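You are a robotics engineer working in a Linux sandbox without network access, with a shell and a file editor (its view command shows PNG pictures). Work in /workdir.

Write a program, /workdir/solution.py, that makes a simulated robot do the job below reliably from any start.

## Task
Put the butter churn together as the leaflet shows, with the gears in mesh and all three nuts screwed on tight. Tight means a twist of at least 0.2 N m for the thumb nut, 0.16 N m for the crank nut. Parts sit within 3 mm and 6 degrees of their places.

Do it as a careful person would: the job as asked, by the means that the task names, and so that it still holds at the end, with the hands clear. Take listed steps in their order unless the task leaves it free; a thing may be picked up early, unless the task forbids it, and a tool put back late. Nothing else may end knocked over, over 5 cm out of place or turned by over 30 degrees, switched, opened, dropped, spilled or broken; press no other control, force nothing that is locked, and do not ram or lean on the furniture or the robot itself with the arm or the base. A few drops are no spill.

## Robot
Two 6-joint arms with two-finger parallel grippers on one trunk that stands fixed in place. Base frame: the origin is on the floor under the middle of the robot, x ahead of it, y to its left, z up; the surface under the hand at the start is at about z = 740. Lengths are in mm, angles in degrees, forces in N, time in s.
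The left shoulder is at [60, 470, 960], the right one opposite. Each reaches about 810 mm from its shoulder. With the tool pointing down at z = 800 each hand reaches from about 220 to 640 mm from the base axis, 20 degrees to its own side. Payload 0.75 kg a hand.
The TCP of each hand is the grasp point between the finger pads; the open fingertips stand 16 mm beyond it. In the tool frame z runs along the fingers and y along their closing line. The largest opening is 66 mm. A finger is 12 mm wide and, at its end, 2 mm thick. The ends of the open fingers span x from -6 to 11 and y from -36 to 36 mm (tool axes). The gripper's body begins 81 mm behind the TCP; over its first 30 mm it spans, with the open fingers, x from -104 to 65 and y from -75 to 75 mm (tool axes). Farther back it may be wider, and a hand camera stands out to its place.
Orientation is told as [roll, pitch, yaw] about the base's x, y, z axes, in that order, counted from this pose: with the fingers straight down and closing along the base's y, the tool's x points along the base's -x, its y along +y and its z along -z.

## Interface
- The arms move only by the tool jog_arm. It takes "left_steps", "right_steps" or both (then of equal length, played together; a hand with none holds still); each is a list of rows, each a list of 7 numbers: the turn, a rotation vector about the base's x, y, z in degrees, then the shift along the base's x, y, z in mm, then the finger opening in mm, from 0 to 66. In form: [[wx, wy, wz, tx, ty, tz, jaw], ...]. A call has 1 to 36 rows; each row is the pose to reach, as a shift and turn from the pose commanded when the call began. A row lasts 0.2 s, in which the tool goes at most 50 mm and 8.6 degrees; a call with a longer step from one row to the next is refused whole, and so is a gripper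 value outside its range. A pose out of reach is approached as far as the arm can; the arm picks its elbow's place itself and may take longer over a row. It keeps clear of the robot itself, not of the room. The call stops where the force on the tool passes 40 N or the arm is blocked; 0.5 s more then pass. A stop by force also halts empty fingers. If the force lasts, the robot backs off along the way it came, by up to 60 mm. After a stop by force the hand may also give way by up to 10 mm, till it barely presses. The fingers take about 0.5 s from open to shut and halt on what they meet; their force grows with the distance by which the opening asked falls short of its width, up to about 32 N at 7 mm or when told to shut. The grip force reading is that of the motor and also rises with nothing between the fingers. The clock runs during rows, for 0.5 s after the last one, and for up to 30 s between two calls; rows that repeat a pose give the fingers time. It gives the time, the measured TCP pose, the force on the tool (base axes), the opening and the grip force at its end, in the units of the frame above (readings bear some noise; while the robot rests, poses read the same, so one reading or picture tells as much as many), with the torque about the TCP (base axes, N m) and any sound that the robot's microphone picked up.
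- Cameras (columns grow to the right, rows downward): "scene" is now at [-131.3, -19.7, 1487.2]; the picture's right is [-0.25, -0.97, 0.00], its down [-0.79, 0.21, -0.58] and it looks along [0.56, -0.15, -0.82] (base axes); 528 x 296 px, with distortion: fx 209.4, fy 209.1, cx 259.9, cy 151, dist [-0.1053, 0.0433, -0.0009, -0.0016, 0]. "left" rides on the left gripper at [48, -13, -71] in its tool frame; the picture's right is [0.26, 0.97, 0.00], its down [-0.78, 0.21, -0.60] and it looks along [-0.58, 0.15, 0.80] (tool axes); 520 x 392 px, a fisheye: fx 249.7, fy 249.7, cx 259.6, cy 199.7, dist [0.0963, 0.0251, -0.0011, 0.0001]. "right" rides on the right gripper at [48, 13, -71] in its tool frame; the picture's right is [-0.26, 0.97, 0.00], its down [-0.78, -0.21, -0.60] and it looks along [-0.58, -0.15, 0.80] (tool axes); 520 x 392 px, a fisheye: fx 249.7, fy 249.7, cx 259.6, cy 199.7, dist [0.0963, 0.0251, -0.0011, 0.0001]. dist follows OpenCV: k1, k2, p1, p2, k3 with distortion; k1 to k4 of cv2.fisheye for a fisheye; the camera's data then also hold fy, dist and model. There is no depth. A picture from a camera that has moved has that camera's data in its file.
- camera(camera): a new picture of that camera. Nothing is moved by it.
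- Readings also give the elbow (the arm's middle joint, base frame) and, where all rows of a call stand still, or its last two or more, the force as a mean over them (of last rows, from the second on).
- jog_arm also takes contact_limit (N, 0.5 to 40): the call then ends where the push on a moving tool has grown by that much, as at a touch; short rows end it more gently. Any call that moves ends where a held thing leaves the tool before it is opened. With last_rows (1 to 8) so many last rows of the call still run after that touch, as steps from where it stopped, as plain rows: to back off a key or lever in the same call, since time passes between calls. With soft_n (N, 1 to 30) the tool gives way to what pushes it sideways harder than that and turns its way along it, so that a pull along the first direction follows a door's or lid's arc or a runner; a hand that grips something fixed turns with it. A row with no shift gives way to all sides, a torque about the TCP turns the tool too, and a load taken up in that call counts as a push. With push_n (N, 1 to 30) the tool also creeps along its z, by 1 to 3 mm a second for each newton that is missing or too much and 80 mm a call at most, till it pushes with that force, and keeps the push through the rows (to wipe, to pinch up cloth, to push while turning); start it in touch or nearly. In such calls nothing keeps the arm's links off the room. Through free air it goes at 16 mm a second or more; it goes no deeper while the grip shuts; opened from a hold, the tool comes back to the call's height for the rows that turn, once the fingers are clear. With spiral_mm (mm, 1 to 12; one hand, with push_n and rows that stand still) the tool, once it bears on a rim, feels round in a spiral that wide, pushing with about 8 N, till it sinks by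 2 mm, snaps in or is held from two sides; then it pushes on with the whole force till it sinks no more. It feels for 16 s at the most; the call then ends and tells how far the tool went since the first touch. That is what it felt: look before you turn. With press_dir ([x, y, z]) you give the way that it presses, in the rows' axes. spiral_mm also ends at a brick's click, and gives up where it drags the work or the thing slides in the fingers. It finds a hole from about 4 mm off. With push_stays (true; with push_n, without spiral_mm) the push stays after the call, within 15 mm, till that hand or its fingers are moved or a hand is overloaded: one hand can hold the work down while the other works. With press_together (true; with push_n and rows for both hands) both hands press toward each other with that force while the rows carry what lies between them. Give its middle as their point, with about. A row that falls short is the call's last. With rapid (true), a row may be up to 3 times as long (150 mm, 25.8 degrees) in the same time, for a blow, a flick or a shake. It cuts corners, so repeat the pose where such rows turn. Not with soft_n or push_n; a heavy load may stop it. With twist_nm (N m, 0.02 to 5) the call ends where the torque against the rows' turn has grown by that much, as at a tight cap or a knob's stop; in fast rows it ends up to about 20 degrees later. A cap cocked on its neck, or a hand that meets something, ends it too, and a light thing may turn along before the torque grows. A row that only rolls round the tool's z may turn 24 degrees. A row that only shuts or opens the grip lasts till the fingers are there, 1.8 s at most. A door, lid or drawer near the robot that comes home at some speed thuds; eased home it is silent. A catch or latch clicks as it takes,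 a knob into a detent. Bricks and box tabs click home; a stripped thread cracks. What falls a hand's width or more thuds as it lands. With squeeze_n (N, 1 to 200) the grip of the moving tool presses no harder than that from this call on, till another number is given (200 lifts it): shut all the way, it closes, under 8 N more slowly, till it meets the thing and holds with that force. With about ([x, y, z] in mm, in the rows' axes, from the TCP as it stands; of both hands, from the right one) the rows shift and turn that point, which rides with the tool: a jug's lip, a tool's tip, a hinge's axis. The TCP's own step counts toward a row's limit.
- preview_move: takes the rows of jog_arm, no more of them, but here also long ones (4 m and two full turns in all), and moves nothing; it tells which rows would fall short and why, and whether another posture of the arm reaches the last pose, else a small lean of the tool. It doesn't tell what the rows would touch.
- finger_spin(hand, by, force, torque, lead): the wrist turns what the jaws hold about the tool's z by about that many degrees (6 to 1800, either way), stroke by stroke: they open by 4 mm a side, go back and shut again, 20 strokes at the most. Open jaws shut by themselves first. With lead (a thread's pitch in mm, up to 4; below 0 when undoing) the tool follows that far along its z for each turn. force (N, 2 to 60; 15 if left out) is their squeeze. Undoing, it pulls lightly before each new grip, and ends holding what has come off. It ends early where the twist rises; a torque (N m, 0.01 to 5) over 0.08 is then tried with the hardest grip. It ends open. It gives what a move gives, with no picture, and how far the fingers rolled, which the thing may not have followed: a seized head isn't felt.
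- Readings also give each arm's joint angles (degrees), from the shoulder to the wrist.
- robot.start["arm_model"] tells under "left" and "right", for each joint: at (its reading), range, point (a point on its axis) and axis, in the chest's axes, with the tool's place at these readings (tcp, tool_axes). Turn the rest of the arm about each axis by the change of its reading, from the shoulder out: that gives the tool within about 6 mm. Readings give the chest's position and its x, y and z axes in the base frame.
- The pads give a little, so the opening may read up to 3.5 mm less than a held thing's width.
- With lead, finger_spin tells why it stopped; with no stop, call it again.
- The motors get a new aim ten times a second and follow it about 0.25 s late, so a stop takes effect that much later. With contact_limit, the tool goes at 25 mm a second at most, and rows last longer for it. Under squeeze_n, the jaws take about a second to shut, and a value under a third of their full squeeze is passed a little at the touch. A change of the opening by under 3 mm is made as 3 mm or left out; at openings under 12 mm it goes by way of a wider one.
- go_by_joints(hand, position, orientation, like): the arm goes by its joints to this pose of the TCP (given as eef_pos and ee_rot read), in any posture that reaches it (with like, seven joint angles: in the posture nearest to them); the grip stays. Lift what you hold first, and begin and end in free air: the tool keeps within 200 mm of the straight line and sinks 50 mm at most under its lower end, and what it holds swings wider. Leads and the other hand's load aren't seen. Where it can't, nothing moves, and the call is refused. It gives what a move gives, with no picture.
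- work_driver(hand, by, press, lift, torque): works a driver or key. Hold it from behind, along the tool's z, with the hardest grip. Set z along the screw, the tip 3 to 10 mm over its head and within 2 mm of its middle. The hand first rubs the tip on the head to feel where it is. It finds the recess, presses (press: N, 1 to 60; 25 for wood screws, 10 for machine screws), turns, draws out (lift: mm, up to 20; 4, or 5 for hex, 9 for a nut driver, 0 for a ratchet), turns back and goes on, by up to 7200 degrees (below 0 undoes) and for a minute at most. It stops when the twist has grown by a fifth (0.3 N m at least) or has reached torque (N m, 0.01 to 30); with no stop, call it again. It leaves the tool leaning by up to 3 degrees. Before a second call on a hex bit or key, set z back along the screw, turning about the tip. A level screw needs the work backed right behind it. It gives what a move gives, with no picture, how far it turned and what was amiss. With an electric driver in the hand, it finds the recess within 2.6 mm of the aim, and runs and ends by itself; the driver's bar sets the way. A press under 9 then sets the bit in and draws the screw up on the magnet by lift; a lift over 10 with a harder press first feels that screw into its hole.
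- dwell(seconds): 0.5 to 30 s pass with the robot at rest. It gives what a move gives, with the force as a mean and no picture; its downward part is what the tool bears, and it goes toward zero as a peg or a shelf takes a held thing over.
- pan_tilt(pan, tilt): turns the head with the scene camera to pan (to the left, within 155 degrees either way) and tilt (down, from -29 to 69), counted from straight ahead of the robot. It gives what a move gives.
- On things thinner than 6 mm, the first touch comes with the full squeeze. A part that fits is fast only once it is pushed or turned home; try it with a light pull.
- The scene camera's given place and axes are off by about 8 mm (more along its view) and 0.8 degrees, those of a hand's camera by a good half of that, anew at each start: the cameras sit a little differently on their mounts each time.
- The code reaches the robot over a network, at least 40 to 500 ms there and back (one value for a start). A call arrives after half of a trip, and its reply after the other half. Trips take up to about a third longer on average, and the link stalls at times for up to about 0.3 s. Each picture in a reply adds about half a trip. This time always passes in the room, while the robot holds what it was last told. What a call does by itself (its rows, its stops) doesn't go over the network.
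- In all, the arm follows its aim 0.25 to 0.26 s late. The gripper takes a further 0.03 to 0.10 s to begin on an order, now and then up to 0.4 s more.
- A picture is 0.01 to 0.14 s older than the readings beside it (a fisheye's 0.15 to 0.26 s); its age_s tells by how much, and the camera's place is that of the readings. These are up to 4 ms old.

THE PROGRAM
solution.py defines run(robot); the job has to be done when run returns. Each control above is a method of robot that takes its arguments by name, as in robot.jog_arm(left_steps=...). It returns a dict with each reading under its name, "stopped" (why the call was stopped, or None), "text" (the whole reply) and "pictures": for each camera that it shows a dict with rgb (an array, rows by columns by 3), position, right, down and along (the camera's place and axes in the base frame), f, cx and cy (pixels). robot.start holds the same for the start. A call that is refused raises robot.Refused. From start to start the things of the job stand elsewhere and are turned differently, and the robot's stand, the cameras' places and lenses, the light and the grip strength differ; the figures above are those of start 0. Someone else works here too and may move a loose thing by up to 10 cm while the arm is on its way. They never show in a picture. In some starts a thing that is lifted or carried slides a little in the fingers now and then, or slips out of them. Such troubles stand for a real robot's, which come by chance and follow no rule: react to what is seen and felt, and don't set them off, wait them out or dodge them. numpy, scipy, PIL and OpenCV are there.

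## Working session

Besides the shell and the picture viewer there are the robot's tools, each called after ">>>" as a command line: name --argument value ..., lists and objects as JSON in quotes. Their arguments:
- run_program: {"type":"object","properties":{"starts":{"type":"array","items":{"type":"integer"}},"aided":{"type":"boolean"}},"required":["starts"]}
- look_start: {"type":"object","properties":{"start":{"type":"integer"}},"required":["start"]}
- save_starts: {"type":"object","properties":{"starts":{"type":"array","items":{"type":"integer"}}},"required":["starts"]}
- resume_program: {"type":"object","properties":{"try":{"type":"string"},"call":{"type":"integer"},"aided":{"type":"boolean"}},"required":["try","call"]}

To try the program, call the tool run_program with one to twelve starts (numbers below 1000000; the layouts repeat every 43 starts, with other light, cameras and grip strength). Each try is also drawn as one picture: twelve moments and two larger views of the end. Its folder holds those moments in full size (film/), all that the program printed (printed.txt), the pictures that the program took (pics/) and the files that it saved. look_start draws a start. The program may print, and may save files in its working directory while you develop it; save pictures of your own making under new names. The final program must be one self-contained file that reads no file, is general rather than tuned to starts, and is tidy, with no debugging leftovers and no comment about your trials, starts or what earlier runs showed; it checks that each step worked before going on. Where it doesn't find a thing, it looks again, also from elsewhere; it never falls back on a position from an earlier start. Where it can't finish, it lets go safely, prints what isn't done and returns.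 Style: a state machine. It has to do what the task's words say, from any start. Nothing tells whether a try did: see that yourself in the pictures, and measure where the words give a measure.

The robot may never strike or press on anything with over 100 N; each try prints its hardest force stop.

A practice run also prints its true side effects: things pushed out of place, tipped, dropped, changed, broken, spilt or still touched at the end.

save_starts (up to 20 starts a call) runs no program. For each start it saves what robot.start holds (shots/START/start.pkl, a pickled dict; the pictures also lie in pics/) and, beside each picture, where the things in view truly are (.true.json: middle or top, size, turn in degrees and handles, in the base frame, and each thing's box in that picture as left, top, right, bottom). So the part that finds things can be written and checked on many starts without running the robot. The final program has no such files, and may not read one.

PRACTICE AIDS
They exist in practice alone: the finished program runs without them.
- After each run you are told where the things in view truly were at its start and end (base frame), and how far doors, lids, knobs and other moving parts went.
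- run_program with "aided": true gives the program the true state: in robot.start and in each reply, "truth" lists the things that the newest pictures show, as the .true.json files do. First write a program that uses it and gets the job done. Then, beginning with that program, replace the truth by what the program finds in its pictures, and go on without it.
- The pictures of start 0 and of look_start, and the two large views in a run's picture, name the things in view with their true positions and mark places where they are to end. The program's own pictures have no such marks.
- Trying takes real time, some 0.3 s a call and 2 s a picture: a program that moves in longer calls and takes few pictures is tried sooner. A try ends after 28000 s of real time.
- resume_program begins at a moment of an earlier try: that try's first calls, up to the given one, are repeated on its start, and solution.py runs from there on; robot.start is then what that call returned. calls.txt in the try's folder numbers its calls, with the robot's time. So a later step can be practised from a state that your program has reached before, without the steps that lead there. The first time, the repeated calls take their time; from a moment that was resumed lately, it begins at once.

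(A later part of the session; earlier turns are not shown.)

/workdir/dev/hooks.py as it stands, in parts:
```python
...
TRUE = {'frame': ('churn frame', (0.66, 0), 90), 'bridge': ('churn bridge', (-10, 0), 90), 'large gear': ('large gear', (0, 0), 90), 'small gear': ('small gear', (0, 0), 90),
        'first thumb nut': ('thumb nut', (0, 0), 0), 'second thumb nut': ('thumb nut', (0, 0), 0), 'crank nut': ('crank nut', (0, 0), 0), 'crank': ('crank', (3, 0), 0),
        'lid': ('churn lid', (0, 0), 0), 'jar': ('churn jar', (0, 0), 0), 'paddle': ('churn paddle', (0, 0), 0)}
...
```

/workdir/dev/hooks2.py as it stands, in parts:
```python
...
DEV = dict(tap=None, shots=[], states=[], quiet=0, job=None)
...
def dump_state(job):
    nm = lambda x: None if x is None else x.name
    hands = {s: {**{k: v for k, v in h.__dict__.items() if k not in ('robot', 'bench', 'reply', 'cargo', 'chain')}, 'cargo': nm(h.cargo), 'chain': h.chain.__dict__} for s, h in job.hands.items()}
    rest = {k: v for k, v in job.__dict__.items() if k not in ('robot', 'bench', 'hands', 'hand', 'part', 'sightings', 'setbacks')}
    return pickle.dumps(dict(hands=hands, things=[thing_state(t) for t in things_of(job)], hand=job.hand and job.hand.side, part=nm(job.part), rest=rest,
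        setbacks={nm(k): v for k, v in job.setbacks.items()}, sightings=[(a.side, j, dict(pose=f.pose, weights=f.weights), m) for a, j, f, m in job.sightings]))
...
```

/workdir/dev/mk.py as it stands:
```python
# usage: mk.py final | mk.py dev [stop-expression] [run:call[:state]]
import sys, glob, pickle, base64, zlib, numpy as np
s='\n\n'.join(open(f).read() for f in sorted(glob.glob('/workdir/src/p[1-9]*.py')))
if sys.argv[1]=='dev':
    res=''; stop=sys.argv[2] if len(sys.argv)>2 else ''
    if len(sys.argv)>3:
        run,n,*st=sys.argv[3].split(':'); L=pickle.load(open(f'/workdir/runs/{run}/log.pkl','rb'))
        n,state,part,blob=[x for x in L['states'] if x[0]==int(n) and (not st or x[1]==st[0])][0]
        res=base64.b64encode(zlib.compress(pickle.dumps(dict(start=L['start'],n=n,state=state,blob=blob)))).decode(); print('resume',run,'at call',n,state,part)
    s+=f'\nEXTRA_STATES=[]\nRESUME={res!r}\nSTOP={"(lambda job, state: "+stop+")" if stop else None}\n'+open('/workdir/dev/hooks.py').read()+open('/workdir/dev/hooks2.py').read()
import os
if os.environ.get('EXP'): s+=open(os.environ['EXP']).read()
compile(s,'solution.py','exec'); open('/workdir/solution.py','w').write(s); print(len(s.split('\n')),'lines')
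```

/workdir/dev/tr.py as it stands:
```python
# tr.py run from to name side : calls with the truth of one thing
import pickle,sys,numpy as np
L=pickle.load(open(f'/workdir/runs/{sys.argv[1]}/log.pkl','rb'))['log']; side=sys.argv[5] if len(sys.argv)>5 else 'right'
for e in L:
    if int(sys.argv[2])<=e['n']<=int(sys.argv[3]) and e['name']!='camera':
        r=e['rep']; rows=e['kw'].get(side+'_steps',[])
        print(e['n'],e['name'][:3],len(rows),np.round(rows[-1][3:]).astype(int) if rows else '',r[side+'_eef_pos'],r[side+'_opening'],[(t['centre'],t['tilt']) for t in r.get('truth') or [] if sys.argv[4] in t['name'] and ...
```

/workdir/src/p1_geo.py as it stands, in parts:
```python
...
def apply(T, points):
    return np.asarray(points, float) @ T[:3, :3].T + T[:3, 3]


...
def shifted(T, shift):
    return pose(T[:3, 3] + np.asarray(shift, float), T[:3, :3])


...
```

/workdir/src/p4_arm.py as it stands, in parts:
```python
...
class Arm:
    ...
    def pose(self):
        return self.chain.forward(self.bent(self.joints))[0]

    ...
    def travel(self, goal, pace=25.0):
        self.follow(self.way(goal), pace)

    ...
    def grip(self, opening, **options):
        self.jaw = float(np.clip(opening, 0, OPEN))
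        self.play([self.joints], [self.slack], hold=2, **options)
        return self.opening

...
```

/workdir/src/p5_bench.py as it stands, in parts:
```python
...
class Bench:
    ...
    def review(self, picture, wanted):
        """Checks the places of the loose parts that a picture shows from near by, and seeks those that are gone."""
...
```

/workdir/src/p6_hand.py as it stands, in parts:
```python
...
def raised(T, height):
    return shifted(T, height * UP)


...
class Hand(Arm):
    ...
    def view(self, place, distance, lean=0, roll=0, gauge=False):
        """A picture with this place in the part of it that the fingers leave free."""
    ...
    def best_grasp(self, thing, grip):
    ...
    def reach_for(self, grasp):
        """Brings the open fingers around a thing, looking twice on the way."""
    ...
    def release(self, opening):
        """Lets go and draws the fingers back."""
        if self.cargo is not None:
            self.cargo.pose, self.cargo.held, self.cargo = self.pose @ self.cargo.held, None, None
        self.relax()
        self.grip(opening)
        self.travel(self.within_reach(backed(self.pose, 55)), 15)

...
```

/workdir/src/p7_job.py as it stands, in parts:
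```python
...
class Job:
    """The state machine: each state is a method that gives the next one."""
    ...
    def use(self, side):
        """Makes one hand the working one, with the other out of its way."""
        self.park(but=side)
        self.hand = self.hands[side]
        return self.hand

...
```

```bash
cd /workdir/dev; cat > e2.py <<'E'

def tz(name):
    t=[t for t in DEV['tap'].truth if t['name']==name and 'tilt' in t]
    return (t[0]['centre'][2],t[0]['tilt']) if t else (np.nan,0)
def exp(job):
    part=job.part; h=job.use('left'); name=TRUE[part.name][0]; g0=part.grip
    for tip,wait,pace in TRIALS:
        part.grip=g0._replace(tip=tip)
        g=h.best_grasp(part,part.grip); h.reach_for(g); h.grip(0)
        for _ in range(wait): h.grip(0)
        T0=h.pose; z0=tz(name)[0]-T0[2,3]; out=[f'{h.opening}']
        def note(): out.append(f"{tz(name)[0]-h.pose[2,3]-z0:.0f}/{h.opening}")
        h.travel(raised(T0,20),pace); note()
        if h.opening>2:
            h.travel(shifted(T0,(-25,-10,22)),25); note(); h.travel(raised(T0,20),25); note()
            h.travel(raised(T0,-min(tz(name)[0]-h.pose[2,3]-z0,0)-1),8)
        print('EXP',tip,wait,pace,' '.join(out))
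        h.release(g0.opening)
        job.bench.review(h.view(apply(part.pose,part.shape.heart),250),part)
Job.pick=exp
E
(cat e2.py; echo "TRIALS=[(103,0,12),(103,0,12),(103,2,12),(103,0,5),(103,0,12),(95,0,12),(120,0,12),(103,0,12)]") > e2a.py; EXP=e2a.py python3 mk.py dev "" 028_start4:138:pick
```

```text
resume 028_start4 at call 138 pick paddle
2083 lines
```

>>> resume_program --try "028_start4" --call 138 --aided true

```text
start 4: the program ran to its end; ended at 470 s after 120 calls; force stops 0; side effects: none; picture: runs/029_start4/film.png
truly, at the start (base frame, mm): churn frame middle [523.0, 40.0, 814.0], turned -90.0 degrees; churn jar middle [591.0, 201.0, 796.0], turned -90.0 degrees; churn paddle middle [615.0, 443.0, 817.0], turned 105.0 degrees; churn lid middle [589.0, 334.0, 759.0], turned -90.0 degrees; churn bridge middle [578.0, -180.0, 768.0], turned -90.0 degrees; small gear middle [538.0, -112.0, 754.0], turned -90.0 degrees; large gear middle [456.0, -128.0, 760.0], turned -90.0 degrees; crank middle [433.0, -258.0, 763.0], turned -90.0 degrees; thumb nut middle [619.0, -312.0, 753.0], turned -112.0 degrees; thumb nut middle [528.0, -308.0, 753.0], turned -90.0 degrees; crank nut middle [498.0, -230.0, 755.0], turned -90.0 degrees; enamel tray middle [589.0, 320.0, 750.0], turned -90.0 degrees; enamel tray middle [518.0, -210.0, 747.0], turned -90.0 degrees; butter churn leaflet middle [748.0, 40.0, 873.0], turned -90.0 degrees
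truly, at the end (base frame, mm): churn frame middle [287.0, -45.0, 814.0], turned -97.0 degrees; churn jar middle [289.0, -47.0, 802.0], turned -133.0 degrees; churn paddle middle [553.0, 507.0, 769.0], turned 25.0 degrees; churn lid middle [589.0, 334.0, 759.0], turned -90.0 degrees; churn bridge middle [578.0, -180.0, 768.0], turned -90.0 degrees; small gear middle [538.0, -112.0, 754.0], turned -90.0 degrees; large gear middle [456.0, -128.0, 760.0], turned -90.0 degrees; crank middle [433.0, -258.0, 763.0], turned -90.0 degrees; thumb nut middle [619.0, -312.0, 753.0], turned -112.0 degrees; thumb nut middle [528.0, -308.0, 753.0], turned -90.0 degrees; crank nut middle [498.0, -230.0, 755.0], turned -90.0 degrees; radio tuning knob middle [749.0, 641.0, 956.0], turned to 0.0 degrees (shut 0.0, open 270.0); blue t-shirt middle [769.0, 416.0, 773.0], its own corners (two of the hem, then the upper outer ends) [[705.0, 414.0, 741.0], [759.0, 410.0, 741.0], [805.0, 318.0, 741.0], [716.0, 489.0, 741.0]], the middle of its top edge [836.0, 404.0, 742.0], 18% lying open; enamel tray middle [589.0, 320.0, 750.0], turned -90.0 degrees; coffee jug middle [627.0, 700.0, 975.0], turned 0.0 degrees; radio middle [800.0, 740.0, 996.0], turned -90.0 degrees
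truly, parts that move: radio tuning knob turns from 0 (shut) to 270 (open) degrees: 0 at the start, 0 to 0 on the way, 0 at the end; radio volume knob turns from 0 (shut) to 270 (open) degrees: 0 at the start, 0 to 0 on the way, 0 at the end
Traceback (most recent call last):
  File "solution.py", line 2039, in _
    DEV['states'].append((N(), _n, self.part and self.part.name, dump_state(self)))
                                                                 ~~~~~~~~~~^^^^^^
  File "solution.py", line 1945, in dump_state
    return pickle.dumps(dict(hands=hands, things=[thing_state(t) for t in things_of(job)], hand=job.hand and job.hand.side, part=nm(job.part), rest=rest,
           ~~~~~~~~~~~~^^^^^^^^^^^^^^^^^^^^^^^^^^^^^^^^^^^^^^^^^^^^^^^^^^^^^^^^^^^^^^^^^^^^^^^^^^^^^^^^^^^^^^^^^^^^^^^^^^^^^^^^^^^^^^^^^^^^^^^^^^^^^^^^^^
_pickle.PicklingError: Can't pickle <class '<run_path>.Job'>: import of module '<run_path>' failed
EXP 103 0 12 8.8 -15/8.6 -15/8.6 -15/8.6
EXP 103 0 12 8.8 -1/8.8 0/8.8 -0/8.8
EXP 103 2 12 8.8 -1/8.8 -0/8.8 -1/8.8
EXP 103 0 5 8.8 -1/8.8 -1/8.8 -0/8.8
EXP 103 0 12 9.0 -0/9.0 -0/9.0 0/9.0
EXP 95 0 12 9.0 -1/9.0 -0/9.0 -1/9.0
exp: the paddle is not where it was
Traceback (most recent call last):
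_pickle.PicklingError: Can't pickle <class '<run_path>.Job'>: import of module '<run_path>' failed calls 258 real 81
```

```bash
cd /workdir/dev; (cat e2.py; echo "TRIALS=[(71,0,12),(71,0,12),(71,0,12),(71,2,12),(71,0,5),(62,0,12),(62,0,12),(80,0,12),(80,0,12),(71,0,12)]") > e2a.py; EXP=e2a.py python3 mk.py dev "" 028_start8:101:pick
```

```text
resume 028_start8 at call 101 pick jar
2083 lines
```

>>> resume_program --try "028_start8" --call 101 --aided true

```text
start 8: the program ran to its end; ended at 251 s after 16 calls; force stops 0; side effects: none; picture: runs/030_start8/film.png
truly, at the start (base frame, mm): churn frame middle [523.0, -10.0, 814.0], turned -90.0 degrees; churn jar middle [591.0, 151.0, 796.0], turned -90.0 degrees; churn paddle middle [543.0, 430.0, 817.0], turned -133.0 degrees; churn lid middle [589.0, 284.0, 759.0], turned -90.0 degrees; churn bridge middle [578.0, -230.0, 768.0], turned -90.0 degrees; small gear middle [538.0, -162.0, 754.0], turned -90.0 degrees; large gear middle [456.0, -178.0, 760.0], turned -90.0 degrees; crank middle [342.0, -318.0, 757.0], turned 173.0 degrees; thumb nut middle [593.0, -358.0, 753.0], turned -90.0 degrees; thumb nut middle [504.0, -338.0, 753.0], turned 17.0 degrees; crank nut middle [480.0, -288.0, 755.0], turned -66.0 degrees; tablet dish middle [490.0, 845.0, 910.0], turned 180.0 degrees; coffee jug middle [627.0, 650.0, 975.0], turned 0.0 degrees; enamel tray middle [518.0, -260.0, 747.0], turned -90.0 degrees; right buffet top drawer middle [575.0, 850.0, 776.0], slid to 0.0 (shut 0.0, open 290.0); radio volume knob middle [749.0, 638.0, 956.0], turned to 0.0 degrees (shut 0.0, open 270.0)
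truly, at the end (base frame, mm): churn frame middle [295.0, -49.0, 814.0], turned -97.0 degrees; churn jar middle [588.0, 155.0, 796.0], turned -80.0 degrees; churn paddle middle [543.0, 430.0, 817.0], turned -133.0 degrees; churn lid middle [589.0, 284.0, 759.0], turned -90.0 degrees; churn bridge middle [578.0, -230.0, 768.0], turned -90.0 degrees; small gear middle [538.0, -162.0, 754.0], turned -90.0 degrees; large gear middle [456.0, -178.0, 760.0], turned -90.0 degrees; crank middle [342.0, -318.0, 757.0], turned 173.0 degrees; thumb nut middle [593.0, -358.0, 753.0], turned -90.0 degrees; thumb nut middle [504.0, -338.0, 753.0], turned 17.0 degrees; crank nut middle [480.0, -288.0, 755.0], turned -66.0 degrees; enamel tray middle [589.0, 270.0, 750.0], turned -90.0 degrees; butter churn leaflet middle [748.0, -10.0, 873.0], turned -90.0 degrees; blue t-shirt middle [769.0, 366.0, 773.0], its own corners (two of the hem, then the upper outer ends) [[704.0, 364.0, 741.0], [758.0, 360.0, 741.0], [805.0, 268.0, 741.0], [716.0, 439.0, 741.0]], the middle of its top edge [836.0, 354.0, 742.0], 18% lying open; enamel tray middle [518.0, -260.0, 747.0], turned -90.0 degrees
truly, parts that move: right buffet top drawer slides from 0 (shut) to 290 (open) mm: 0 at the start, 0 to 0 on the way, 0 at the end; radio volume knob turns from 0 (shut) to 270 (open) degrees: 0 at the start, 0 to 0 on the way, 0 at the end; radio tuning knob turns from 0 (shut) to 270 (open) degrees: 0 at the start, 0 to 0 on the way, 0 at the end
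Traceback (most recent call last):
  File "solution.py", line 2039, in _
    DEV['states'].append((N(), _n, self.part and self.part.name, dump_state(self)))
                                                                 ~~~~~~~~~~^^^^^^
  File "solution.py", line 1945, in dump_state
    return pickle.dumps(dict(hands=hands, things=[thing_state(t) for t in things_of(job)], hand=job.hand and job.hand.side, part=nm(job.part), rest=rest,
           ~~~~~~~~~~~~^^^^^^^^^^^^^^^^^^^^^^^^^^^^^^^^^^^^^^^^^^^^^^^^^^^^^^^^^^^^^^^^^^^^^^^^^^^^^^^^^^^^^^^^^^^^^^^^^^^^^^^^^^^^^^^^^^^^^^^^^^^^^^^^^^
_pickle.PicklingError: Can't pickle <class '<run_path>.Job'>: import of module '<run_path>' failed
exp: the left arm was stopped: stopped in row 4 (left hand): the held thing left the tool; the commanded pose 
Traceback (most recent call last):
_pickle.PicklingError: Can't pickle <class '<run_path>.Job'>: import of module '<run_path>' failed calls 117 real 9
```

```bash
cd /workdir; cut -c1-150 runs/030_start8/out.txt | head -14; sed -n 100,125p runs/030_start8/calls.txt | tr '\n' ';'; echo; tail -12 runs/029_start4/out.txt | cut -c1-100 | head -2;  grep -n -A12 "EXP 95" runs/029_start4/out.txt | cut -c1-150; sed -i "s/rest = {k: v for k, v in job.__dict__.items() if k not in ('robot',/rest = {k: v for k, v in job.__dict__.items() if k not in ('start', 'robot',/" dev/hooks2.py; cd dev; rm -f ../pics/m.png; python3 show.py 028_start8 3 440 105r 137r 144r
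```

```text
  grasp left jar at [585. 157. 746.] cost 0.1 lean 20 j5 5 room 30.0 stretch 548
  103 see jar 0.78/368/1.37 by [ 1.2  0.3  0.6  0.1 -0.1 -6.5] err [-4.4  6.7  0.6]
  105 see jar 0.78/359/1.39 by [-0.4  0.4  0.6  0.2 -0.1 -0.9] err [-4.8  7.1  1.2]
  112 settle 6  [-0.3  0.3  0.6  0.5  0.5 -0.2]
  117 !! stopped in row 4 (left hand): the held thing left the tool; the commanded pose is now the measured one ['stopped in row 4 (left hand): the he
exp: the left arm was stopped: stopped in row 4 (left hand): the held thing left the tool; the commanded pose is now the measured one
== 117 recover jar t=250.9 real=9
Traceback (most recent call last):
  File "solution.py", line 2054, in run
    job.run()
    ~~~~~~~^^
  File "solution.py", line 1622, in run
    state = state()
  File "solution.py", line 1959, in <lambda>
100 231.3 s jog_arm;101 231.4 s camera;102 233.5 s jog_arm;103 233.6 s camera;104 235.5 s jog_arm;105 235.5 s camera;106 237.6 s jog_arm;107 238.6 s jog_arm;108 239.6 s jog_arm;109 240.6 s jog_arm;110 241.5 s jog_arm;111 242.5 s jog_arm;112 243.5 s jog_arm;113 244.9 s jog_arm;114 246.5 s jog_arm;115 247.9 s jog_arm;116 249.3 s jog_arm;117 250.9 s jog_arm;
  File "solution.py", line 1959, in <lambda>
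    new = functools.wraps(old)(lambda self, *a, **k: f(old, self, *a, **k)); setattr(cls, name, new)
37:EXP 95 0 12 9.0 -1/9.0 -0/9.0 -1/9.0
38-  256 see paddle 0.18/692/0.00 BAD by [-4.1 -7.2  0.4 -0.1  0.   2.9] err [ 78.5 -61.2  47.7] -10.3 tilt 110
39-  256 see lid 0.92/262/1.59 by [-0.2 -0.   3.4 -0.1 -0.2 -0.4] err [-0.1  6.2  3.4]
40-256 discover paddle -
41-  grasp left paddle at [634. 454. 747.] cost 0.0 lean 20 j5 2 room 30.0 stretch 518
42-  258 see paddle 0.18/656/0.00 BAD by [-10.2  -2.9  -0.2  -0.   -0.    5. ] err [ 71.7 -58.3  47.2] -8.3 tilt 110
43-exp: the paddle is not where it was
44-== 258 recover paddle t=469.7 real=81
45-Traceback (most recent call last):
46-  File "solution.py", line 2054, in run
47-    job.run()
48-    ~~~~~~~^^
49-  File "solution.py", line 1622, in runTraceback (most recent call last):
  File "/workdir/dev/show.py", line 20, in <module>
    n=int(a.rstrip('zrZ')); s=S[n]; p=load_pic(run,n,s['side']); F=[f for _,_,f in s['fits'] if 'pixels' in f]
                              ~^^^
KeyError: 137
```

View /workdir/pics/m.png

```text
The path /workdir/pics/m.png does not exist. Please provide a valid path.
```

```bash
cd /workdir; python3 dev/tr.py 030_start8 112 117 jar left; python3 dev/tr.py 029_start4 144 152 paddle left;  python3 dev/tr.py 029_start4 247 255 paddle left; python3 dev/tr.py 028_start8 141 160 jar left | cut -c1-100
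```

```text
112 jog 2 [ 1  0  0 26] [559.3, 107.7, 837.5] 25.8 [([591.0, 151.0, 796.0], 0)]  
113 jog 3 [0 0 0 0] [559.2, 107.8, 837.6] 4.5 [([590.0, 151.0, 796.0], 0)]  
114 jog 5 [ 2 -2 31  0] [557.0, 109.7, 844.1] 4.5 [([587.0, 154.0, 802.0], 1)]  
115 jog 4 [-28 -11   7   0] [535.7, 97.9, 864.4] 4.5 [([566.0, 141.0, 805.0], 3)]  
116 jog 4 [ 29  12 -10   0] [560.9, 107.0, 866.5] 3.2 [([588.0, 154.0, 796.0], 0)]  
117 jog 4 [-1  0  3  0] [561.0, 107.0, 871.4] 0.0 [([588.0, 155.0, 796.0], 0)] stopped in row 4 
144 jog 2 [-1  3 -9 36] [615.0, 439.3, 867.8] 35.7 [([615.0, 443.0, 817.0], 0)]  
145 jog 3 [0 0 0 0] [615.1, 439.3, 867.6] 8.8 [([615.0, 443.0, 817.0], 0)]  
146 jog 5 [ 3  0 35  0] [613.0, 439.8, 883.1] 8.6 [([613.0, 443.0, 817.0], 0)]  
147 jog 4 [-28 -12  -3   0] [591.4, 429.8, 889.1] 8.6 [([598.0, 432.0, 823.0], 8)]  
148 jog 4 [27 13 -7  0] [615.6, 439.4, 889.1] 8.6 [([623.0, 442.0, 823.0], 8)]  
149 jog 4 [ -4   0 -12   0] [615.6, 440.1, 882.4] 8.6 [([622.0, 442.0, 817.0], 8)]  
150 jog 2 [ 3 -1  9  0] [616.0, 440.2, 882.6] 8.6 [([623.0, 443.0, 817.0], 8)]  
151 jog 3 [ 0  0  0 36] [616.3, 440.3, 882.8] 35.5 [([632.0, 442.0, 817.0], 0)]  
152 jog 7 [-23   1  54  36] [597.9, 441.9, 934.3] 35.5 [([632.0, 442.0, 817.0], 0)]  
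247 jog 3 [0 0 0 0] [635.0, 444.7, 859.8] 9.0 [([635.0, 448.0, 817.0], 0)]  
248 jog 5 [ 2  0 30  0] [634.8, 443.6, 874.5] 9.0 [([635.0, 447.0, 831.0], 0)]  
249 jog 4 [-29 -10  -2   0] [608.8, 434.0, 882.3] 9.0 [([609.0, 438.0, 839.0], 0)]  
250 jog 4 [28 13 -7  0] [634.2, 445.0, 882.4] 9.0 [([635.0, 448.0, 839.0], 0)]  
251 jog 6 [ -3   0 -28   0] [638.9, 444.9, 867.6] 9.0 [([639.0, 449.0, 825.0], 0)]  
252 jog 2 [ 4 -2 12  0] [638.7, 444.9, 867.7] 9.0 [([639.0, 449.0, 825.0], 0)]  
253 jog 3 [ 0  0  0 36] [638.6, 445.0, 867.7] 36.0 [([553.0, 507.0, 769.0], 110)]  
254 jog 7 [-23   1  53  36] [617.1, 446.4, 914.4] 36.0 [([553.0, 507.0, 769.0], 110)]  
255 jog 6 [-11   4  35  66] [604.8, 446.3, 956.7] 65.9 [([553.0, 507.0, 769.0], 110)]  
141 jog 3 [ 2  1  2 26] [561.5, 97.4, 836.8] 26.0 [([585.0, 150.0, 796.0], 0)]  
142 jog 2 [-1 -2 12 26] [561.4, 99.5, 836.7] 26.0 [([585.0, 150.0, 796.0], 0)]  
143 jog 2 [ 2 -1  2 26] [562.8, 98.6, 837.4] 26.0 [([585.0, 150.0, 796.0], 0)]  
144 jog 2 [-1  0  1 26] [563.0, 98.4, 837.8] 26.0 [([585.0, 150.0, 796.0], 0)]  
145 jog 2 [-1  1 -9 26] [562.6, 98.0, 836.9] 26.0 [([585.0, 150.0, 796.0], 0)]  
146 jog 2 [ 2 -1  8 26] [561.7, 99.0, 836.5] 26.0 [([585.0, 150.0, 796.0], 0)]  
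147 jog 2 [ 1 -1  2 26] [564.3, 97.6, 839.7] 26.0 [([585.0, 150.0, 796.0], 0)]  
148 jog 3 [0 0 0 0] [563.8, 98.0, 839.8] 4.5 [([585.0, 148.0, 796.0], 0)]  
149 jog 7 [-1 -1 41  0] [561.2, 100.1, 864.9] 4.5 [([581.0, 151.0, 822.0], 1)]  
151 jog 4 [-2  2 21  0] [560.4, 100.7, 887.1] 4.5 [([580.0, 151.0, 844.0], 1)]  
152 jog 17 [-222 -189  -12    0] [341.4, -87.3, 895.4] 4.5 [([390.0, -63.0, 851.0], 1)]  
154 jog 11 [-100   13  -18    0] [242.9, -74.7, 868.7] 4.5 [([293.0, -48.0, 824.0], 0)]  
156 jog 4 [  0   0 -22   0] [245.3, -75.4, 864.6] 4.5 [([296.0, -49.0, 820.0], 0)]  
157 jog 2 [ 2 -2 -5  0] [245.4, -77.2, 857.9] 4.5 [([296.0, -51.0, 813.0], 0)]  
158 jog 2 [0 0 9 0] [243.7, -75.0, 856.6] 4.5 [([294.0, -48.0, 812.0], 0)]  
159 jog 2 [ 1 -1  1  0] [245.4, -75.8, 857.3] 4.5 [([296.0, -49.0, 813.0], 0)]  
160 jog 2 [-1  0  0  0] [245.6, -76.8, 857.7] 4.5 [([296.0, -50.0, 814.0], 0)]  
```

```bash
cd /workdir; ls; wc -l src/*
```

```text
dev
pics
runs
shots
solution.py
src
start0
tools
  271 src/p1_geo.py
  214 src/p2_parts.py
  259 src/p3_sight.py
  326 src/p4_arm.py
  169 src/p5_bench.py
  349 src/p6_hand.py
  296 src/p7_job.py
 1884 total
```

```bash
cd /workdir; cat src/p1_geo.py src/p2_parts.py
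```

```text
import functools
import itertools
from collections import Counter, namedtuple

import cv2
import numpy as np
from scipy.ndimage import maximum_filter1d
from scipy.spatial.transform import Rotation

UP = np.array([0.0, 0.0, 1.0])


# ---------------------------------------------------------------- poses

def turn(vector):
    """Rotation matrix of a rotation vector in degrees."""
    return cv2.Rodrigues(np.radians(np.asarray(vector, float)))[0]


def turn_of(matrix):
    return Rotation.from_matrix(matrix).as_rotvec(degrees=True)


def pose(place=(0, 0, 0), axes=None):
    T = np.eye(4)
    T[:3, 3] = place
    if axes is not None:
        T[:3, :3] = axes
    return T


def upright(x, y, z, yaw=0.0):
    return pose((x, y, z), turn((0, 0, yaw)))


def nudge(step):
    """Small pose from three shifts and three turns."""
    return pose(step[:3], turn(step[3:]))


def step_of(T):
    return np.r_[T[:3, 3], turn_of(T[:3, :3])]


def inv(T):
    return pose(-T[:3, :3].T @ T[:3, 3], T[:3, :3].T)


def apply(T, points):
    return np.asarray(points, float) @ T[:3, :3].T + T[:3, 3]


def carry_over(T):
    """Matrix that restates a small step, given in the axes of T, in the outer axes."""
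    R = T[:3, :3]
    return np.block([[R, np.radians(np.cross(T[:3, 3], R.T).T)], [np.zeros((3, 3)), R]])


def spread(*deviations, about=(0, 0, 0)):
    """Covariance of a step, from its deviations in shift and in turn about a point."""
    lever = carry_over(pose(about))
    return lever @ np.diag(np.square(np.array(deviations, float))) @ lever.T


def shifted(T, shift):
    return pose(T[:3, 3] + np.asarray(shift, float), T[:3, :3])


def between(A, B, share):
    swing = turn_of(B[:3, :3] @ A[:3, :3].T)
    return pose(A[:3, 3] + share * (B - A)[:3, 3], turn(share * swing) @ A[:3, :3])


def apart(A, B):
    """Level distance between two poses."""
    return norm((A - B)[:2, 3])


def unit(v):
    return v / np.linalg.norm(v, axis=-1, keepdims=True)


def norm(v):
    return float(np.linalg.norm(v))


def wrap(angle, period=360.0):
    return (angle + period / 2) % period - period / 2


def yaw_of(T):
    return float(np.degrees(np.arctan2(T[1, 0] - T[0, 1], T[0, 0] + T[1, 1])))


def tilt_of(T):
    return float(np.degrees(np.arccos(np.clip(T[2, 2], -1, 1))))


def bearing(v):
    return float(np.degrees(np.arctan2(v[1], v[0])))


# ---------------------------------------------------------------- shapes

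class Solid:
    """Convex body between a lower and an upper outline, perhaps with a hole."""

    def __init__(self, low, high, circle=None, hole=None, tag='', smooth=False):
        self.low, self.high, self.circle = np.asarray(low, float), np.asarray(high, float), circle
        self.hole, self.tag, self.smooth = hole, tag, smooth or circle is not None
        along = np.roll(self.low, -1, 0) - self.low
        sides = unit(np.cross(along, self.high - self.low))
        self.normals = np.vstack([sides, UP, -UP])
        self.offsets = np.r_[(sides * self.low).sum(1), self.high[0, 2], -self.low[0, 2]]

    def distance(self, points):
        """Roughly how far each point lies outside the body."""
        if self.circle is None:
            outside = (points @ self.normals.T - self.offsets).max(1)
        else:
            x, y, r0, r1 = self.circle
            z0, z1, z = self.low[0, 2], self.high[0, 2], points[:, 2]
            wall = np.hypot(points[:, 0] - x, points[:, 1] - y) - np.interp(z, (z0, z1), (r0, r1))
            outside = np.maximum(wall, np.maximum(z0 - z, z - z1))
        return outside if self.hole is None else np.maximum(outside, -self.hole.distance(points))

    def skin(self, spacing):
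        """Points all over the body's sides."""
        levels = np.linspace(0, 1, int(np.ceil((self.high - self.low)[0, 2] / spacing)) + 1)
        rings = [self.low + level * (self.high - self.low) for level in levels]
        if self.circle is not None:
            return np.vstack([ring[::3] for ring in rings])
        return np.vstack([np.linspace(p, q, int(norm(q - p) / spacing) + 1, endpoint=False)
                          for ring in rings for p, q in zip(ring, np.roll(ring, -1, 0))])

    def span(self, points, rays, margin):
        """The stretch of each ray that lies in the body, shrunk by the margin."""
        rate = rays @ self.normals.T
        rate[np.abs(rate) < 1e-9] = 1e-9
        t = (self.offsets - margin - points @ self.normals.T) / rate
        return np.maximum(np.where(rate < 0, t, -1e9).max(1), 0), np.where(rate > 0, t, 1e9).min(1)

    def hides(self, points, rays, lengths, margin):
        a, b = self.span(points, rays, margin)
        b = np.minimum(b, lengths)
        depth = b - a
        if self.hole is not None:
            c, d = self.hole.span(points, rays, -margin - 0.1)
            depth = depth - np.maximum(np.minimum(b, d) - np.maximum(a, c), 0)
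        return depth > 0.01

    def rim(self, upper, spacing):
        """Points along one outline, with their directions."""
        ring = self.high if upper else self.low
        if self.circle is not None:
            x, y, r = self.circle[0], self.circle[1], self.circle[3 if upper else 2]
            a = np.linspace(0, 2 * np.pi, max(16, int(2 * np.pi * r / spacing + 0.37)), endpoint=False)
            return (np.c_[x + r * np.cos(a), y + r * np.sin(a), np.full(len(a), ring[0, 2])],
                    np.c_[-np.sin(a), np.cos(a), 0 * a])
        parts = [segment(p, q, spacing) for p, q in zip(ring, np.roll(ring, -1, 0))]
        return np.vstack([p for p, _ in parts]), np.vstack([d for _, d in parts])

    def flanks(self, eye, spacing):
        """Points on the upright edges, or on the contour of a round body."""
        if self.circle is not None:
            x, y, r0, r1 = self.circle
            z0, z1 = self.low[0, 2], self.high[0, 2]
            d = np.hypot(eye[0] - x, eye[1] - y)
            c = (r0 + (r1 - r0) * (eye[2] - z0) / (z1 - z0)) / max(d, 1e-6)
            pairs = []
            for sign in (1, -1) if abs(c) < 1 else ():
                a = np.arctan2(eye[1] - y, eye[0] - x) + sign * np.arccos(c)
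                pairs.append([np.array([x + r * np.cos(a), y + r * np.sin(a), z]) for r, z in ((r0, z0), (r1, z1))])
        else:
            facing = self.normals[:-2] @ eye > self.offsets[:-2]
            keep = facing != np.roll(facing, 1) if self.smooth else facing | np.roll(facing, 1)
            pairs = list(zip(self.low[keep], self.high[keep]))
        parts = [segment(p, q, spacing) for p, q in pairs]
        empty = [np.zeros((0, 3))]
        return np.vstack([p for p, _ in parts] + empty), np.vstack([d for _, d in parts] + empty)


def segment(p, q, spacing):
    count = max(1, int(norm(q - p) / spacing + 0.37))
    t = (np.arange(count)[:, None] + 0.5) / count
    return p + t * (q - p), np.tile(unit(q - p), (count, 1))


def cylinder(r, z0, z1, at=(0, 0), top=None, **more):
    top = r if top is None else top
    a = np.linspace(0, 2 * np.pi, 24 if r < 20 else 64, endpoint=False)
    low, high = (np.c_[at[0] + k * np.cos(a), at[1] + k * np.sin(a), np.full(len(a), z)] for k, z in ((r, z0), (top, z1)))
    return Solid(low, high, circle=(at[0], at[1], r, top), **more)


def prism(outline, z0, z1, top=None, **more):
    top = outline if top is None else top
    return Solid(np.c_[outline, np.full(len(outline), z0)], np.c_[top, np.full(len(outline), z1)], **more)


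def square(side):
    return side / 2 * np.array([[1.0, 1], [-1, 1], [-1, -1], [1, -1]])


def bar(p, q, width):
    p, q = np.asarray(p, float), np.asarray(q, float)
    side = unit(np.array([p[1] - q[1], q[0] - p[0]])) * width / 2
    return np.array([p - side, q - side, q + side, p + side])


def rounded(length, width, radius):
    a = np.linspace(0, np.pi / 2, 7)
    return np.vstack([(square(2)[k] * (length / 2 - radius, width / 2 - radius))
                      + radius * np.c_[np.cos(a + k * np.pi / 2), np.sin(a + k * np.pi / 2)] for k in range(4)])


def tooth(angle, root, tip, root_width, tip_width):
    outline = np.array([[root, -root_width / 2], [tip, -tip_width / 2], [tip, tip_width / 2], [root, root_width / 2]])
    return outline @ turn((0, 0, angle))[:2, :2].T


class Shape:
    """A union of solids and its edges. Faint edges don't show in pictures; bare solids lack the thing's colour."""

    def __init__(self, solids, spacing=1.5, clear=False, faint=(), bare=(), lines=()):
        self.solids, self.spacing, self.clear, self.faint, self.bare = solids, spacing, clear, faint, bare
        points, directions, tags = [], [], []
        for solid in solids:
            for body, name in ((solid, solid.tag), (solid.hole, solid.tag + ' hole')):
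                for upper in (True, False) if body is not None else ():
                    p, d = body.rim(upper, spacing * (2 if np.ptp(body.low[:, 0]) > 80 else 1))
                    out = np.cross(d, UP)
                    filled = sum(self.distance(p + a * out + b * UP) < 0 for a in (0.12, -0.12) for b in (0.12, -0.12))
                    crease = filled % 2 == 1
                    points.append(p[crease])
                    directions.append(d[crease])
                    tags += [name + (' top' if upper else ' foot')] * int(crease.sum())
        for radius, height in lines:
            p, d = cylinder(radius, 0, height).rim(True, 2 * spacing)
            points.append(p)
            directions.append(d)
            tags += ['line'] * len(p)
        self.points, self.directions, self.tags = np.vstack(points), np.vstack(directions), np.array(tags)
        self.radius, self.height = np.hypot(*self.points[:, :2].T).max(), self.points[:, 2].max()
        self.heart = self.points[self.painted(self.tags)].mean(0)

    def painted(self, tags):
        return np.array([tag.split()[0] not in self.bare for tag in tags], bool)

    def distance(self, points):
        return np.min([solid.distance(points) for solid in self.solids], 0)

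    def skin(self, spacing):
        return np.vstack([solid.skin(spacing) for solid in self.solids])

    def hides(self, points, eye, margin=0.15):
        hidden = np.zeros(len(points), bool)
        if not self.clear:
            lengths = np.linalg.norm(eye - points, axis=1)
            rays = (eye - points) / lengths[:, None]
            for solid in self.solids:
                hidden |= solid.hides(points, rays, lengths, margin)
        return hidden

    def edges(self, eye):
        flanks = [solid.flanks(eye, self.spacing) for solid in self.solids]
        tags = [solid.tag + ' side' for solid, (p, _) in zip(self.solids, flanks) for _ in p]
        tags = np.r_[self.tags, np.array(tags, str)]
        keep = ~np.isin(tags, self.faint)
        return (np.vstack([self.points] + [p for p, _ in flanks])[keep],
                np.vstack([self.directions] + [d for _, d in flanks])[keep], tags[keep])
# ---------------------------------------------------------------- the churn's parts
# Each part has its origin under its bore. The frame's front faces its -x.

TABLE = 740.0
TRAY_FLOOR = 6.0
PLATE = 10.2
POST = np.array([22.1, 64.3])
POST_TOP, STUD_TOP = 133.0, 148.5
BRIDGE = 7.7
PIN = np.array([-42.7, 0.0])
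PIN_TOP = 43.9


def frame_shape():
    solids = [prism(rounded(139.7, 176, 20.3) + (0.66, 0), 0, PLATE, smooth=True, tag='plate'),
              cylinder(55, PLATE, 15.6, hole=cylinder(51.1, PLATE, 15.6), tag='ring')]
    for side in (1, -1):
        solids += [cylinder(6.2, PLATE, POST_TOP, POST * (1, side), tag='post'),
                   cylinder(3.9, POST_TOP, STUD_TOP, POST * (1, side), tag='stud')]
    return Shape(solids, 2.0, faint=('ring foot', 'ring hole foot', 'post foot'), bare=('stud',))


def jar_shape():
    return Shape([cylinder(50, 0.5, 100, tag='wall')], 2.5, clear=True, lines=[(50.3, height) for height in (30, 50, 70)])


def paddle_shape():
    solids = [cylinder(4.85, 0, 119.7, tag='shaft'), prism(square(7), 119.7, 141, tag='square'),
              cylinder(7.75, 16.8, 75, tag='wood')]
    for low, high in ((18.4, 41.9), (48.8, 70.3)):
        solids += [prism(bar(-end, end, 3.5), low, high, tag='blade') for end in 33.75 * np.eye(2)]
    return Shape(solids, bare=('shaft', 'square'))


def lid_shape():
    return Shape([cylinder(51.2, 7.4, 10.6, tag='disc'),
                  cylinder(11.7, 10.6, 27, hole=cylinder(5.3, 10.6, 27), tag='hub')])


def bridge_shape():
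    solids = [cylinder(13.1, 0, BRIDGE, hole=cylinder(7.5, 0, BRIDGE), tag='hub'),
              cylinder(10.8, 0, BRIDGE, PIN, tag='boss'), prism(bar((-8, 0), PIN, 17.7), 0, BRIDGE, tag='arm'),
              cylinder(4.0, BRIDGE, 37.2, PIN, tag='pin'), cylinder(3.3, 37.2, PIN_TOP, PIN, tag='thread')]
    for eye in (POST, POST * (1, -1)):
        solids += [cylinder(11.9, 0, BRIDGE, eye, hole=cylinder(5.5, 0, BRIDGE, eye), tag='eye'),
                   prism(bar(8 * unit(eye), eye - 6 * unit(eye), 15.3), 0, BRIDGE, tag='arm')]
    return Shape(solids, bare=('pin', 'thread'))


def thumb_nut_shape():
    return Shape([cylinder(14.2, 5.4, 14.9, hole=cylinder(4.05, 5.4, 14.9), tag='knurl')], 1.0)


def small_gear_shape():
    solids = [cylinder(9.64, 0, 16.8, hole=prism(square(7.2), 0, 16.8), tag='hub')]
    return Shape(solids + [prism(tooth(30 * k, 9.3, 13.85, 2.9, 0.6), 0, 8.9, tag='tooth') for k in range(12)], 1.0)


def large_gear_shape():
    solids = [cylinder(27.95, 0, 8.5, tag='disc'), cylinder(12, 8.5, 20.7, tag='hub'),
              prism(square(14.1), 20.7, 26.4, hole=prism(square(8.8), 20.7, 26.4), tag='square'),
              prism(square(14.1), 26.4, 27.4, top=square(11), hole=prism(square(8.8), 26.4, 27.4), tag='bevel')]
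    return Shape(solids + [prism(tooth(6 + 12 * k, 27.75, 31.9, 3.0, 0.6), 0, 8.5, tag='tooth') for k in range(30)])


def crank_shape():
    knob, weight = (46.1, 0), (-35.1, 0)
    return Shape([cylinder(15, 0, 5.5, hole=prism(square(14.9), 0, 5.5), tag='eye'),
                  prism(bar((9, 0), knob, 12.4), 0, 5.5, tag='arm'), prism(bar((-9, 0), weight, 12.4), 0, 5.5, tag='arm'),
                  cylinder(8.7, 5.5, 31.6, knob, top=9.2, tag='knob'), cylinder(13.8, 0, 11.6, weight, tag='weight'),
                  cylinder(13.8, 11.6, 13.6, weight, top=12.4, tag='cap')], bare=('eye', 'arm', 'weight', 'cap'))


def crank_nut_shape():
    return Shape([cylinder(13.1, 5, 14.3, tag='knurl'), cylinder(13.1, 14.3, 16.5, top=9, tag='dome')], 1.0)


def tray_shape(length, width, height):
    """A tray's rim."""
    hollow = prism(rounded(length - 8, width - 8, 14), -50, height + 50, smooth=True)
    return Shape([prism(rounded(length, width, 18), 0, height, hole=hollow, smooth=True, tag='rim')], 3.0,
                 faint=('rim foot', 'rim side'))


@functools.lru_cache(None)
def finger_shape(opening):
    """Both fingers in the tool's axes."""
    solids = []
    for side in (1, -1):
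        def section(x0, x1, inner, outer):
            y0, y1 = sorted((side * (opening / 2 + inner), side * (opening / 2 + outer)))
            return np.array([[x1, y1], [x0, y1], [x0, y0], [x1, y0]])
        middle = section(-21.1, 19.1, 5.42, 25.75)
        solids += [prism(middle, -38, 16.2, top=section(-1.44, 8.48, 0.05, 1.76), smooth=True, tag='wedge'),
                   prism(section(-27.35, 26, 7.2, 34), -55, -38, top=middle, smooth=True, tag='root'),
                   prism(section(-36, 0, 6, 34), -81, -55, top=section(-27.35, 0, 7.2, 34), smooth=True, tag='root')]
    return Shape(solids, 1.0, faint=('wedge foot', 'root foot', 'root top', 'root side'))


@functools.lru_cache(None)
def hand_skin(opening):
    """Points all over the hand in the tool's axes, and the gap that each should keep from other things."""
    body = np.array([[65.0, 75], [-104, 75], [-104, -75], [65, -75]])
    points = np.vstack([finger_shape(opening).skin(7), cylinder(20, -81, -55, (48, 0)).skin(15),
                        cylinder(45, -230, -111).skin(25)] + [prism(k * body, -111, -81).skin(20) for k in (1, 0.75, 0.5)])
    return points, np.clip(1.5 + 0.12 * (16 - points[:, 2]), 1.5, 11)


def green(r, g, b):
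    return ((g - np.maximum(r, b)) / (g + 10) - 0.04) / 0.1


def red(r, g, b):
    return ((r - np.maximum(g, b)) / (r + 10) - 0.25) / 0.2


def brass(r, g, b):
    return ((np.minimum(r, g) - b) / (g + 10) - 0.2) / 0.2


def wood(r, g, b):
    return ((r - b) / (r + 10) - 0.15) / 0.15


def white(r, g, b):
    return (r / (b + 10) - 0.76) / 0.12


def black(r, g, b):
    most, least = np.maximum(np.maximum(r, g), b), np.minimum(np.minimum(r, g), b)
    return np.minimum((140 - most) / 50, (0.4 - (most - least) / (most + 20)) / 0.15)


def dark(r, g, b):
    return (110 - np.maximum(np.maximum(r, g), b)) / 40


def stack(*steps):
    """A plain stand-in for a round part, from the radius and top of each step."""
    feet = [0] + [top for _, top in steps]
    return Shape([cylinder(radius, foot, top, tag='step') for (radius, top), foot in zip(steps, feet)])


class Thing:
    """Something on the table, how to tell it in a picture, and what is known of its place.

    least is the share of its edges that a picture must match where it is expected, and telling the score
    that it needs elsewhere; yaws are those to try in a search; twins are turns after which it looks nearly
    the same. Besides its pose it has a 'local' one in the frame while it is on the churn, and a 'held' one
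    in the tool while it is carried.
    """

    def __init__(self, name, shape, colour, least, telling, yaws=(0,), rough=None, twins=()):
        self.name, self.shape, self.colour, self.least, self.telling = name, shape, colour, least, telling
        self.yaws, self.rough, self.twins = yaws, rough or shape, twins
        self.round = len(yaws) == 1 and not twins
        self.pose, self.sure, self.misses = None, False, []
        self.local, self.held = None, None


# The fingertips close 'at' this place, 'tip' mm high where the part is 'top' mm high, and then read 'width'.
# 'yaws' is None where any will do; 'pinch' is the point of the tool that meets the part.
Grip = namedtuple('Grip', 'at tip top opening width lean yaws pinch', defaults=(0, None, (3, 0, 9)))
# A part meets what it goes 'on' at 'entry' mm above its 'place' in the frame, and fits every 'period' degrees.
# The hand steers by the 'guide'. A part with a 'door' comes in from that side instead of from above.
Seat = namedtuple('Seat', 'place entry on guide period door', defaults=('frame', 'frame', None, None))
# A nut runs down in about 'turn' degrees, and is then tightened to 'twist'; 'needed' is the least that will do.
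Thread = namedtuple('Thread', 'turn twist needed')
PITCH = 1.25


class Part(Thing):
    """A thing that goes onto the frame, with the hand that puts it there."""

    def __init__(self, side, grip, seat, *looks, thread=None, **more):
        super().__init__(*looks, **more)
        self.side, self.grip, self.seat, self.thread = side, grip, seat, thread
        self.grasped, self.score, self.turned, self.done = None, 0.0, 0.0, False
        self.skin = self.rough.skin(12)

    @property
    def leeway(self):
        """How far it can still slide down in the fingers."""
        pinched = apply(inv(self.grasped), self.grip.pinch)[2]
        return max(self.grip.top - pinched + 7, 1.0)


def churn_parts():
    """The parts in the leaflet's order."""
    top, on_axis = POST_TOP + BRIDGE, (0, 0, 9)
    crank_yaws = [side + skew for side in (0, 180) for skew in (0, 15, -15, 30, -30)]
    thumb_nuts = [
        Part('right', Grip((0, 0), 4.5, 15, 44, 26.5, pinch=on_axis), Seat((POST[0], side * POST[1], top), 7.4, guide='bridge'),
             name, thumb_nut_shape(), brass, 0.65, 1.9, rough=stack((14.2, 14.9)), thread=Thread(2035, 0.3, 0.2))
        for name, side in (('first thumb nut', -1), ('second thumb nut', 1))]
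    return [
        Part('left', Grip((0, -48.6), 71, 100, 26, 4.0, 20), Seat((0, 0, 11.5), 5.0, door=(100, 0, 40)),
             'jar', jar_shape(), None, 0.42, 0.95),
        Part('left', Grip((0, 0), 103, 141, 36, 8.6, 20), Seat((0, 0, 18), 10.0, 'jar'),
             'paddle', paddle_shape(), wood, 0.42, 1.15, range(0, 90, 15)),
        Part('left', Grip((0, 0), 12.8, 27, 44, 22.6, 10), Seat((0, 0, 106), 53.0, 'paddle'),
             'lid', lid_shape(), None, 0.55, 1.25),
        Part('right', Grip((-24, 0), 0.6, 8, 36, 17.5, 10, (0, 180)), Seat((0, 0, POST_TOP), 15.5, period=360),
             'bridge', bridge_shape(), green, 0.5, 1.4, range(0, 360, 10)),
        *thumb_nuts,
        Part('right', Grip((0, 0), 10.3, 17, 36, 17.9), Seat((0, 0, top), 18.3, 'paddle', 'bridge', 90),
             'small gear', small_gear_shape(), brass, 0.45, 0.82, rough=stack((12.5, 8.9), (9.6, 16.8)), twins=(30, 60)),
        Part('right', Grip((0, 0), 11.8, 21, 40, 23.4), Seat((*PIN, top), 36.2, 'bridge', 'bridge', 12),
             'large gear', large_gear_shape(), red, 0.42, 0.85, rough=stack((30.5, 8.5), (12, 20.7), (8, 27.4)),
             twins=range(12, 180, 12)),
        Part('right', Grip((0, 0), 0.7, 6, 46, 28.9, 0, crank_yaws), Seat((*PIN, top + 21), 6.7, 'large gear', 'large gear', 90),
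             'crank', crank_shape(), wood, 0.45, 1.2, range(0, 360, 10)),
        Part('right', Grip((0, 0), 7.5, 15, 40, 24.7, pinch=on_axis), Seat((*PIN, POST_TOP + 37.2), 6.9, 'large gear', 'large gear'),
             'crank nut', crank_nut_shape(), black, 0.55, 2.0, thread=Thread(1920, 0.26, 0.16))]
```

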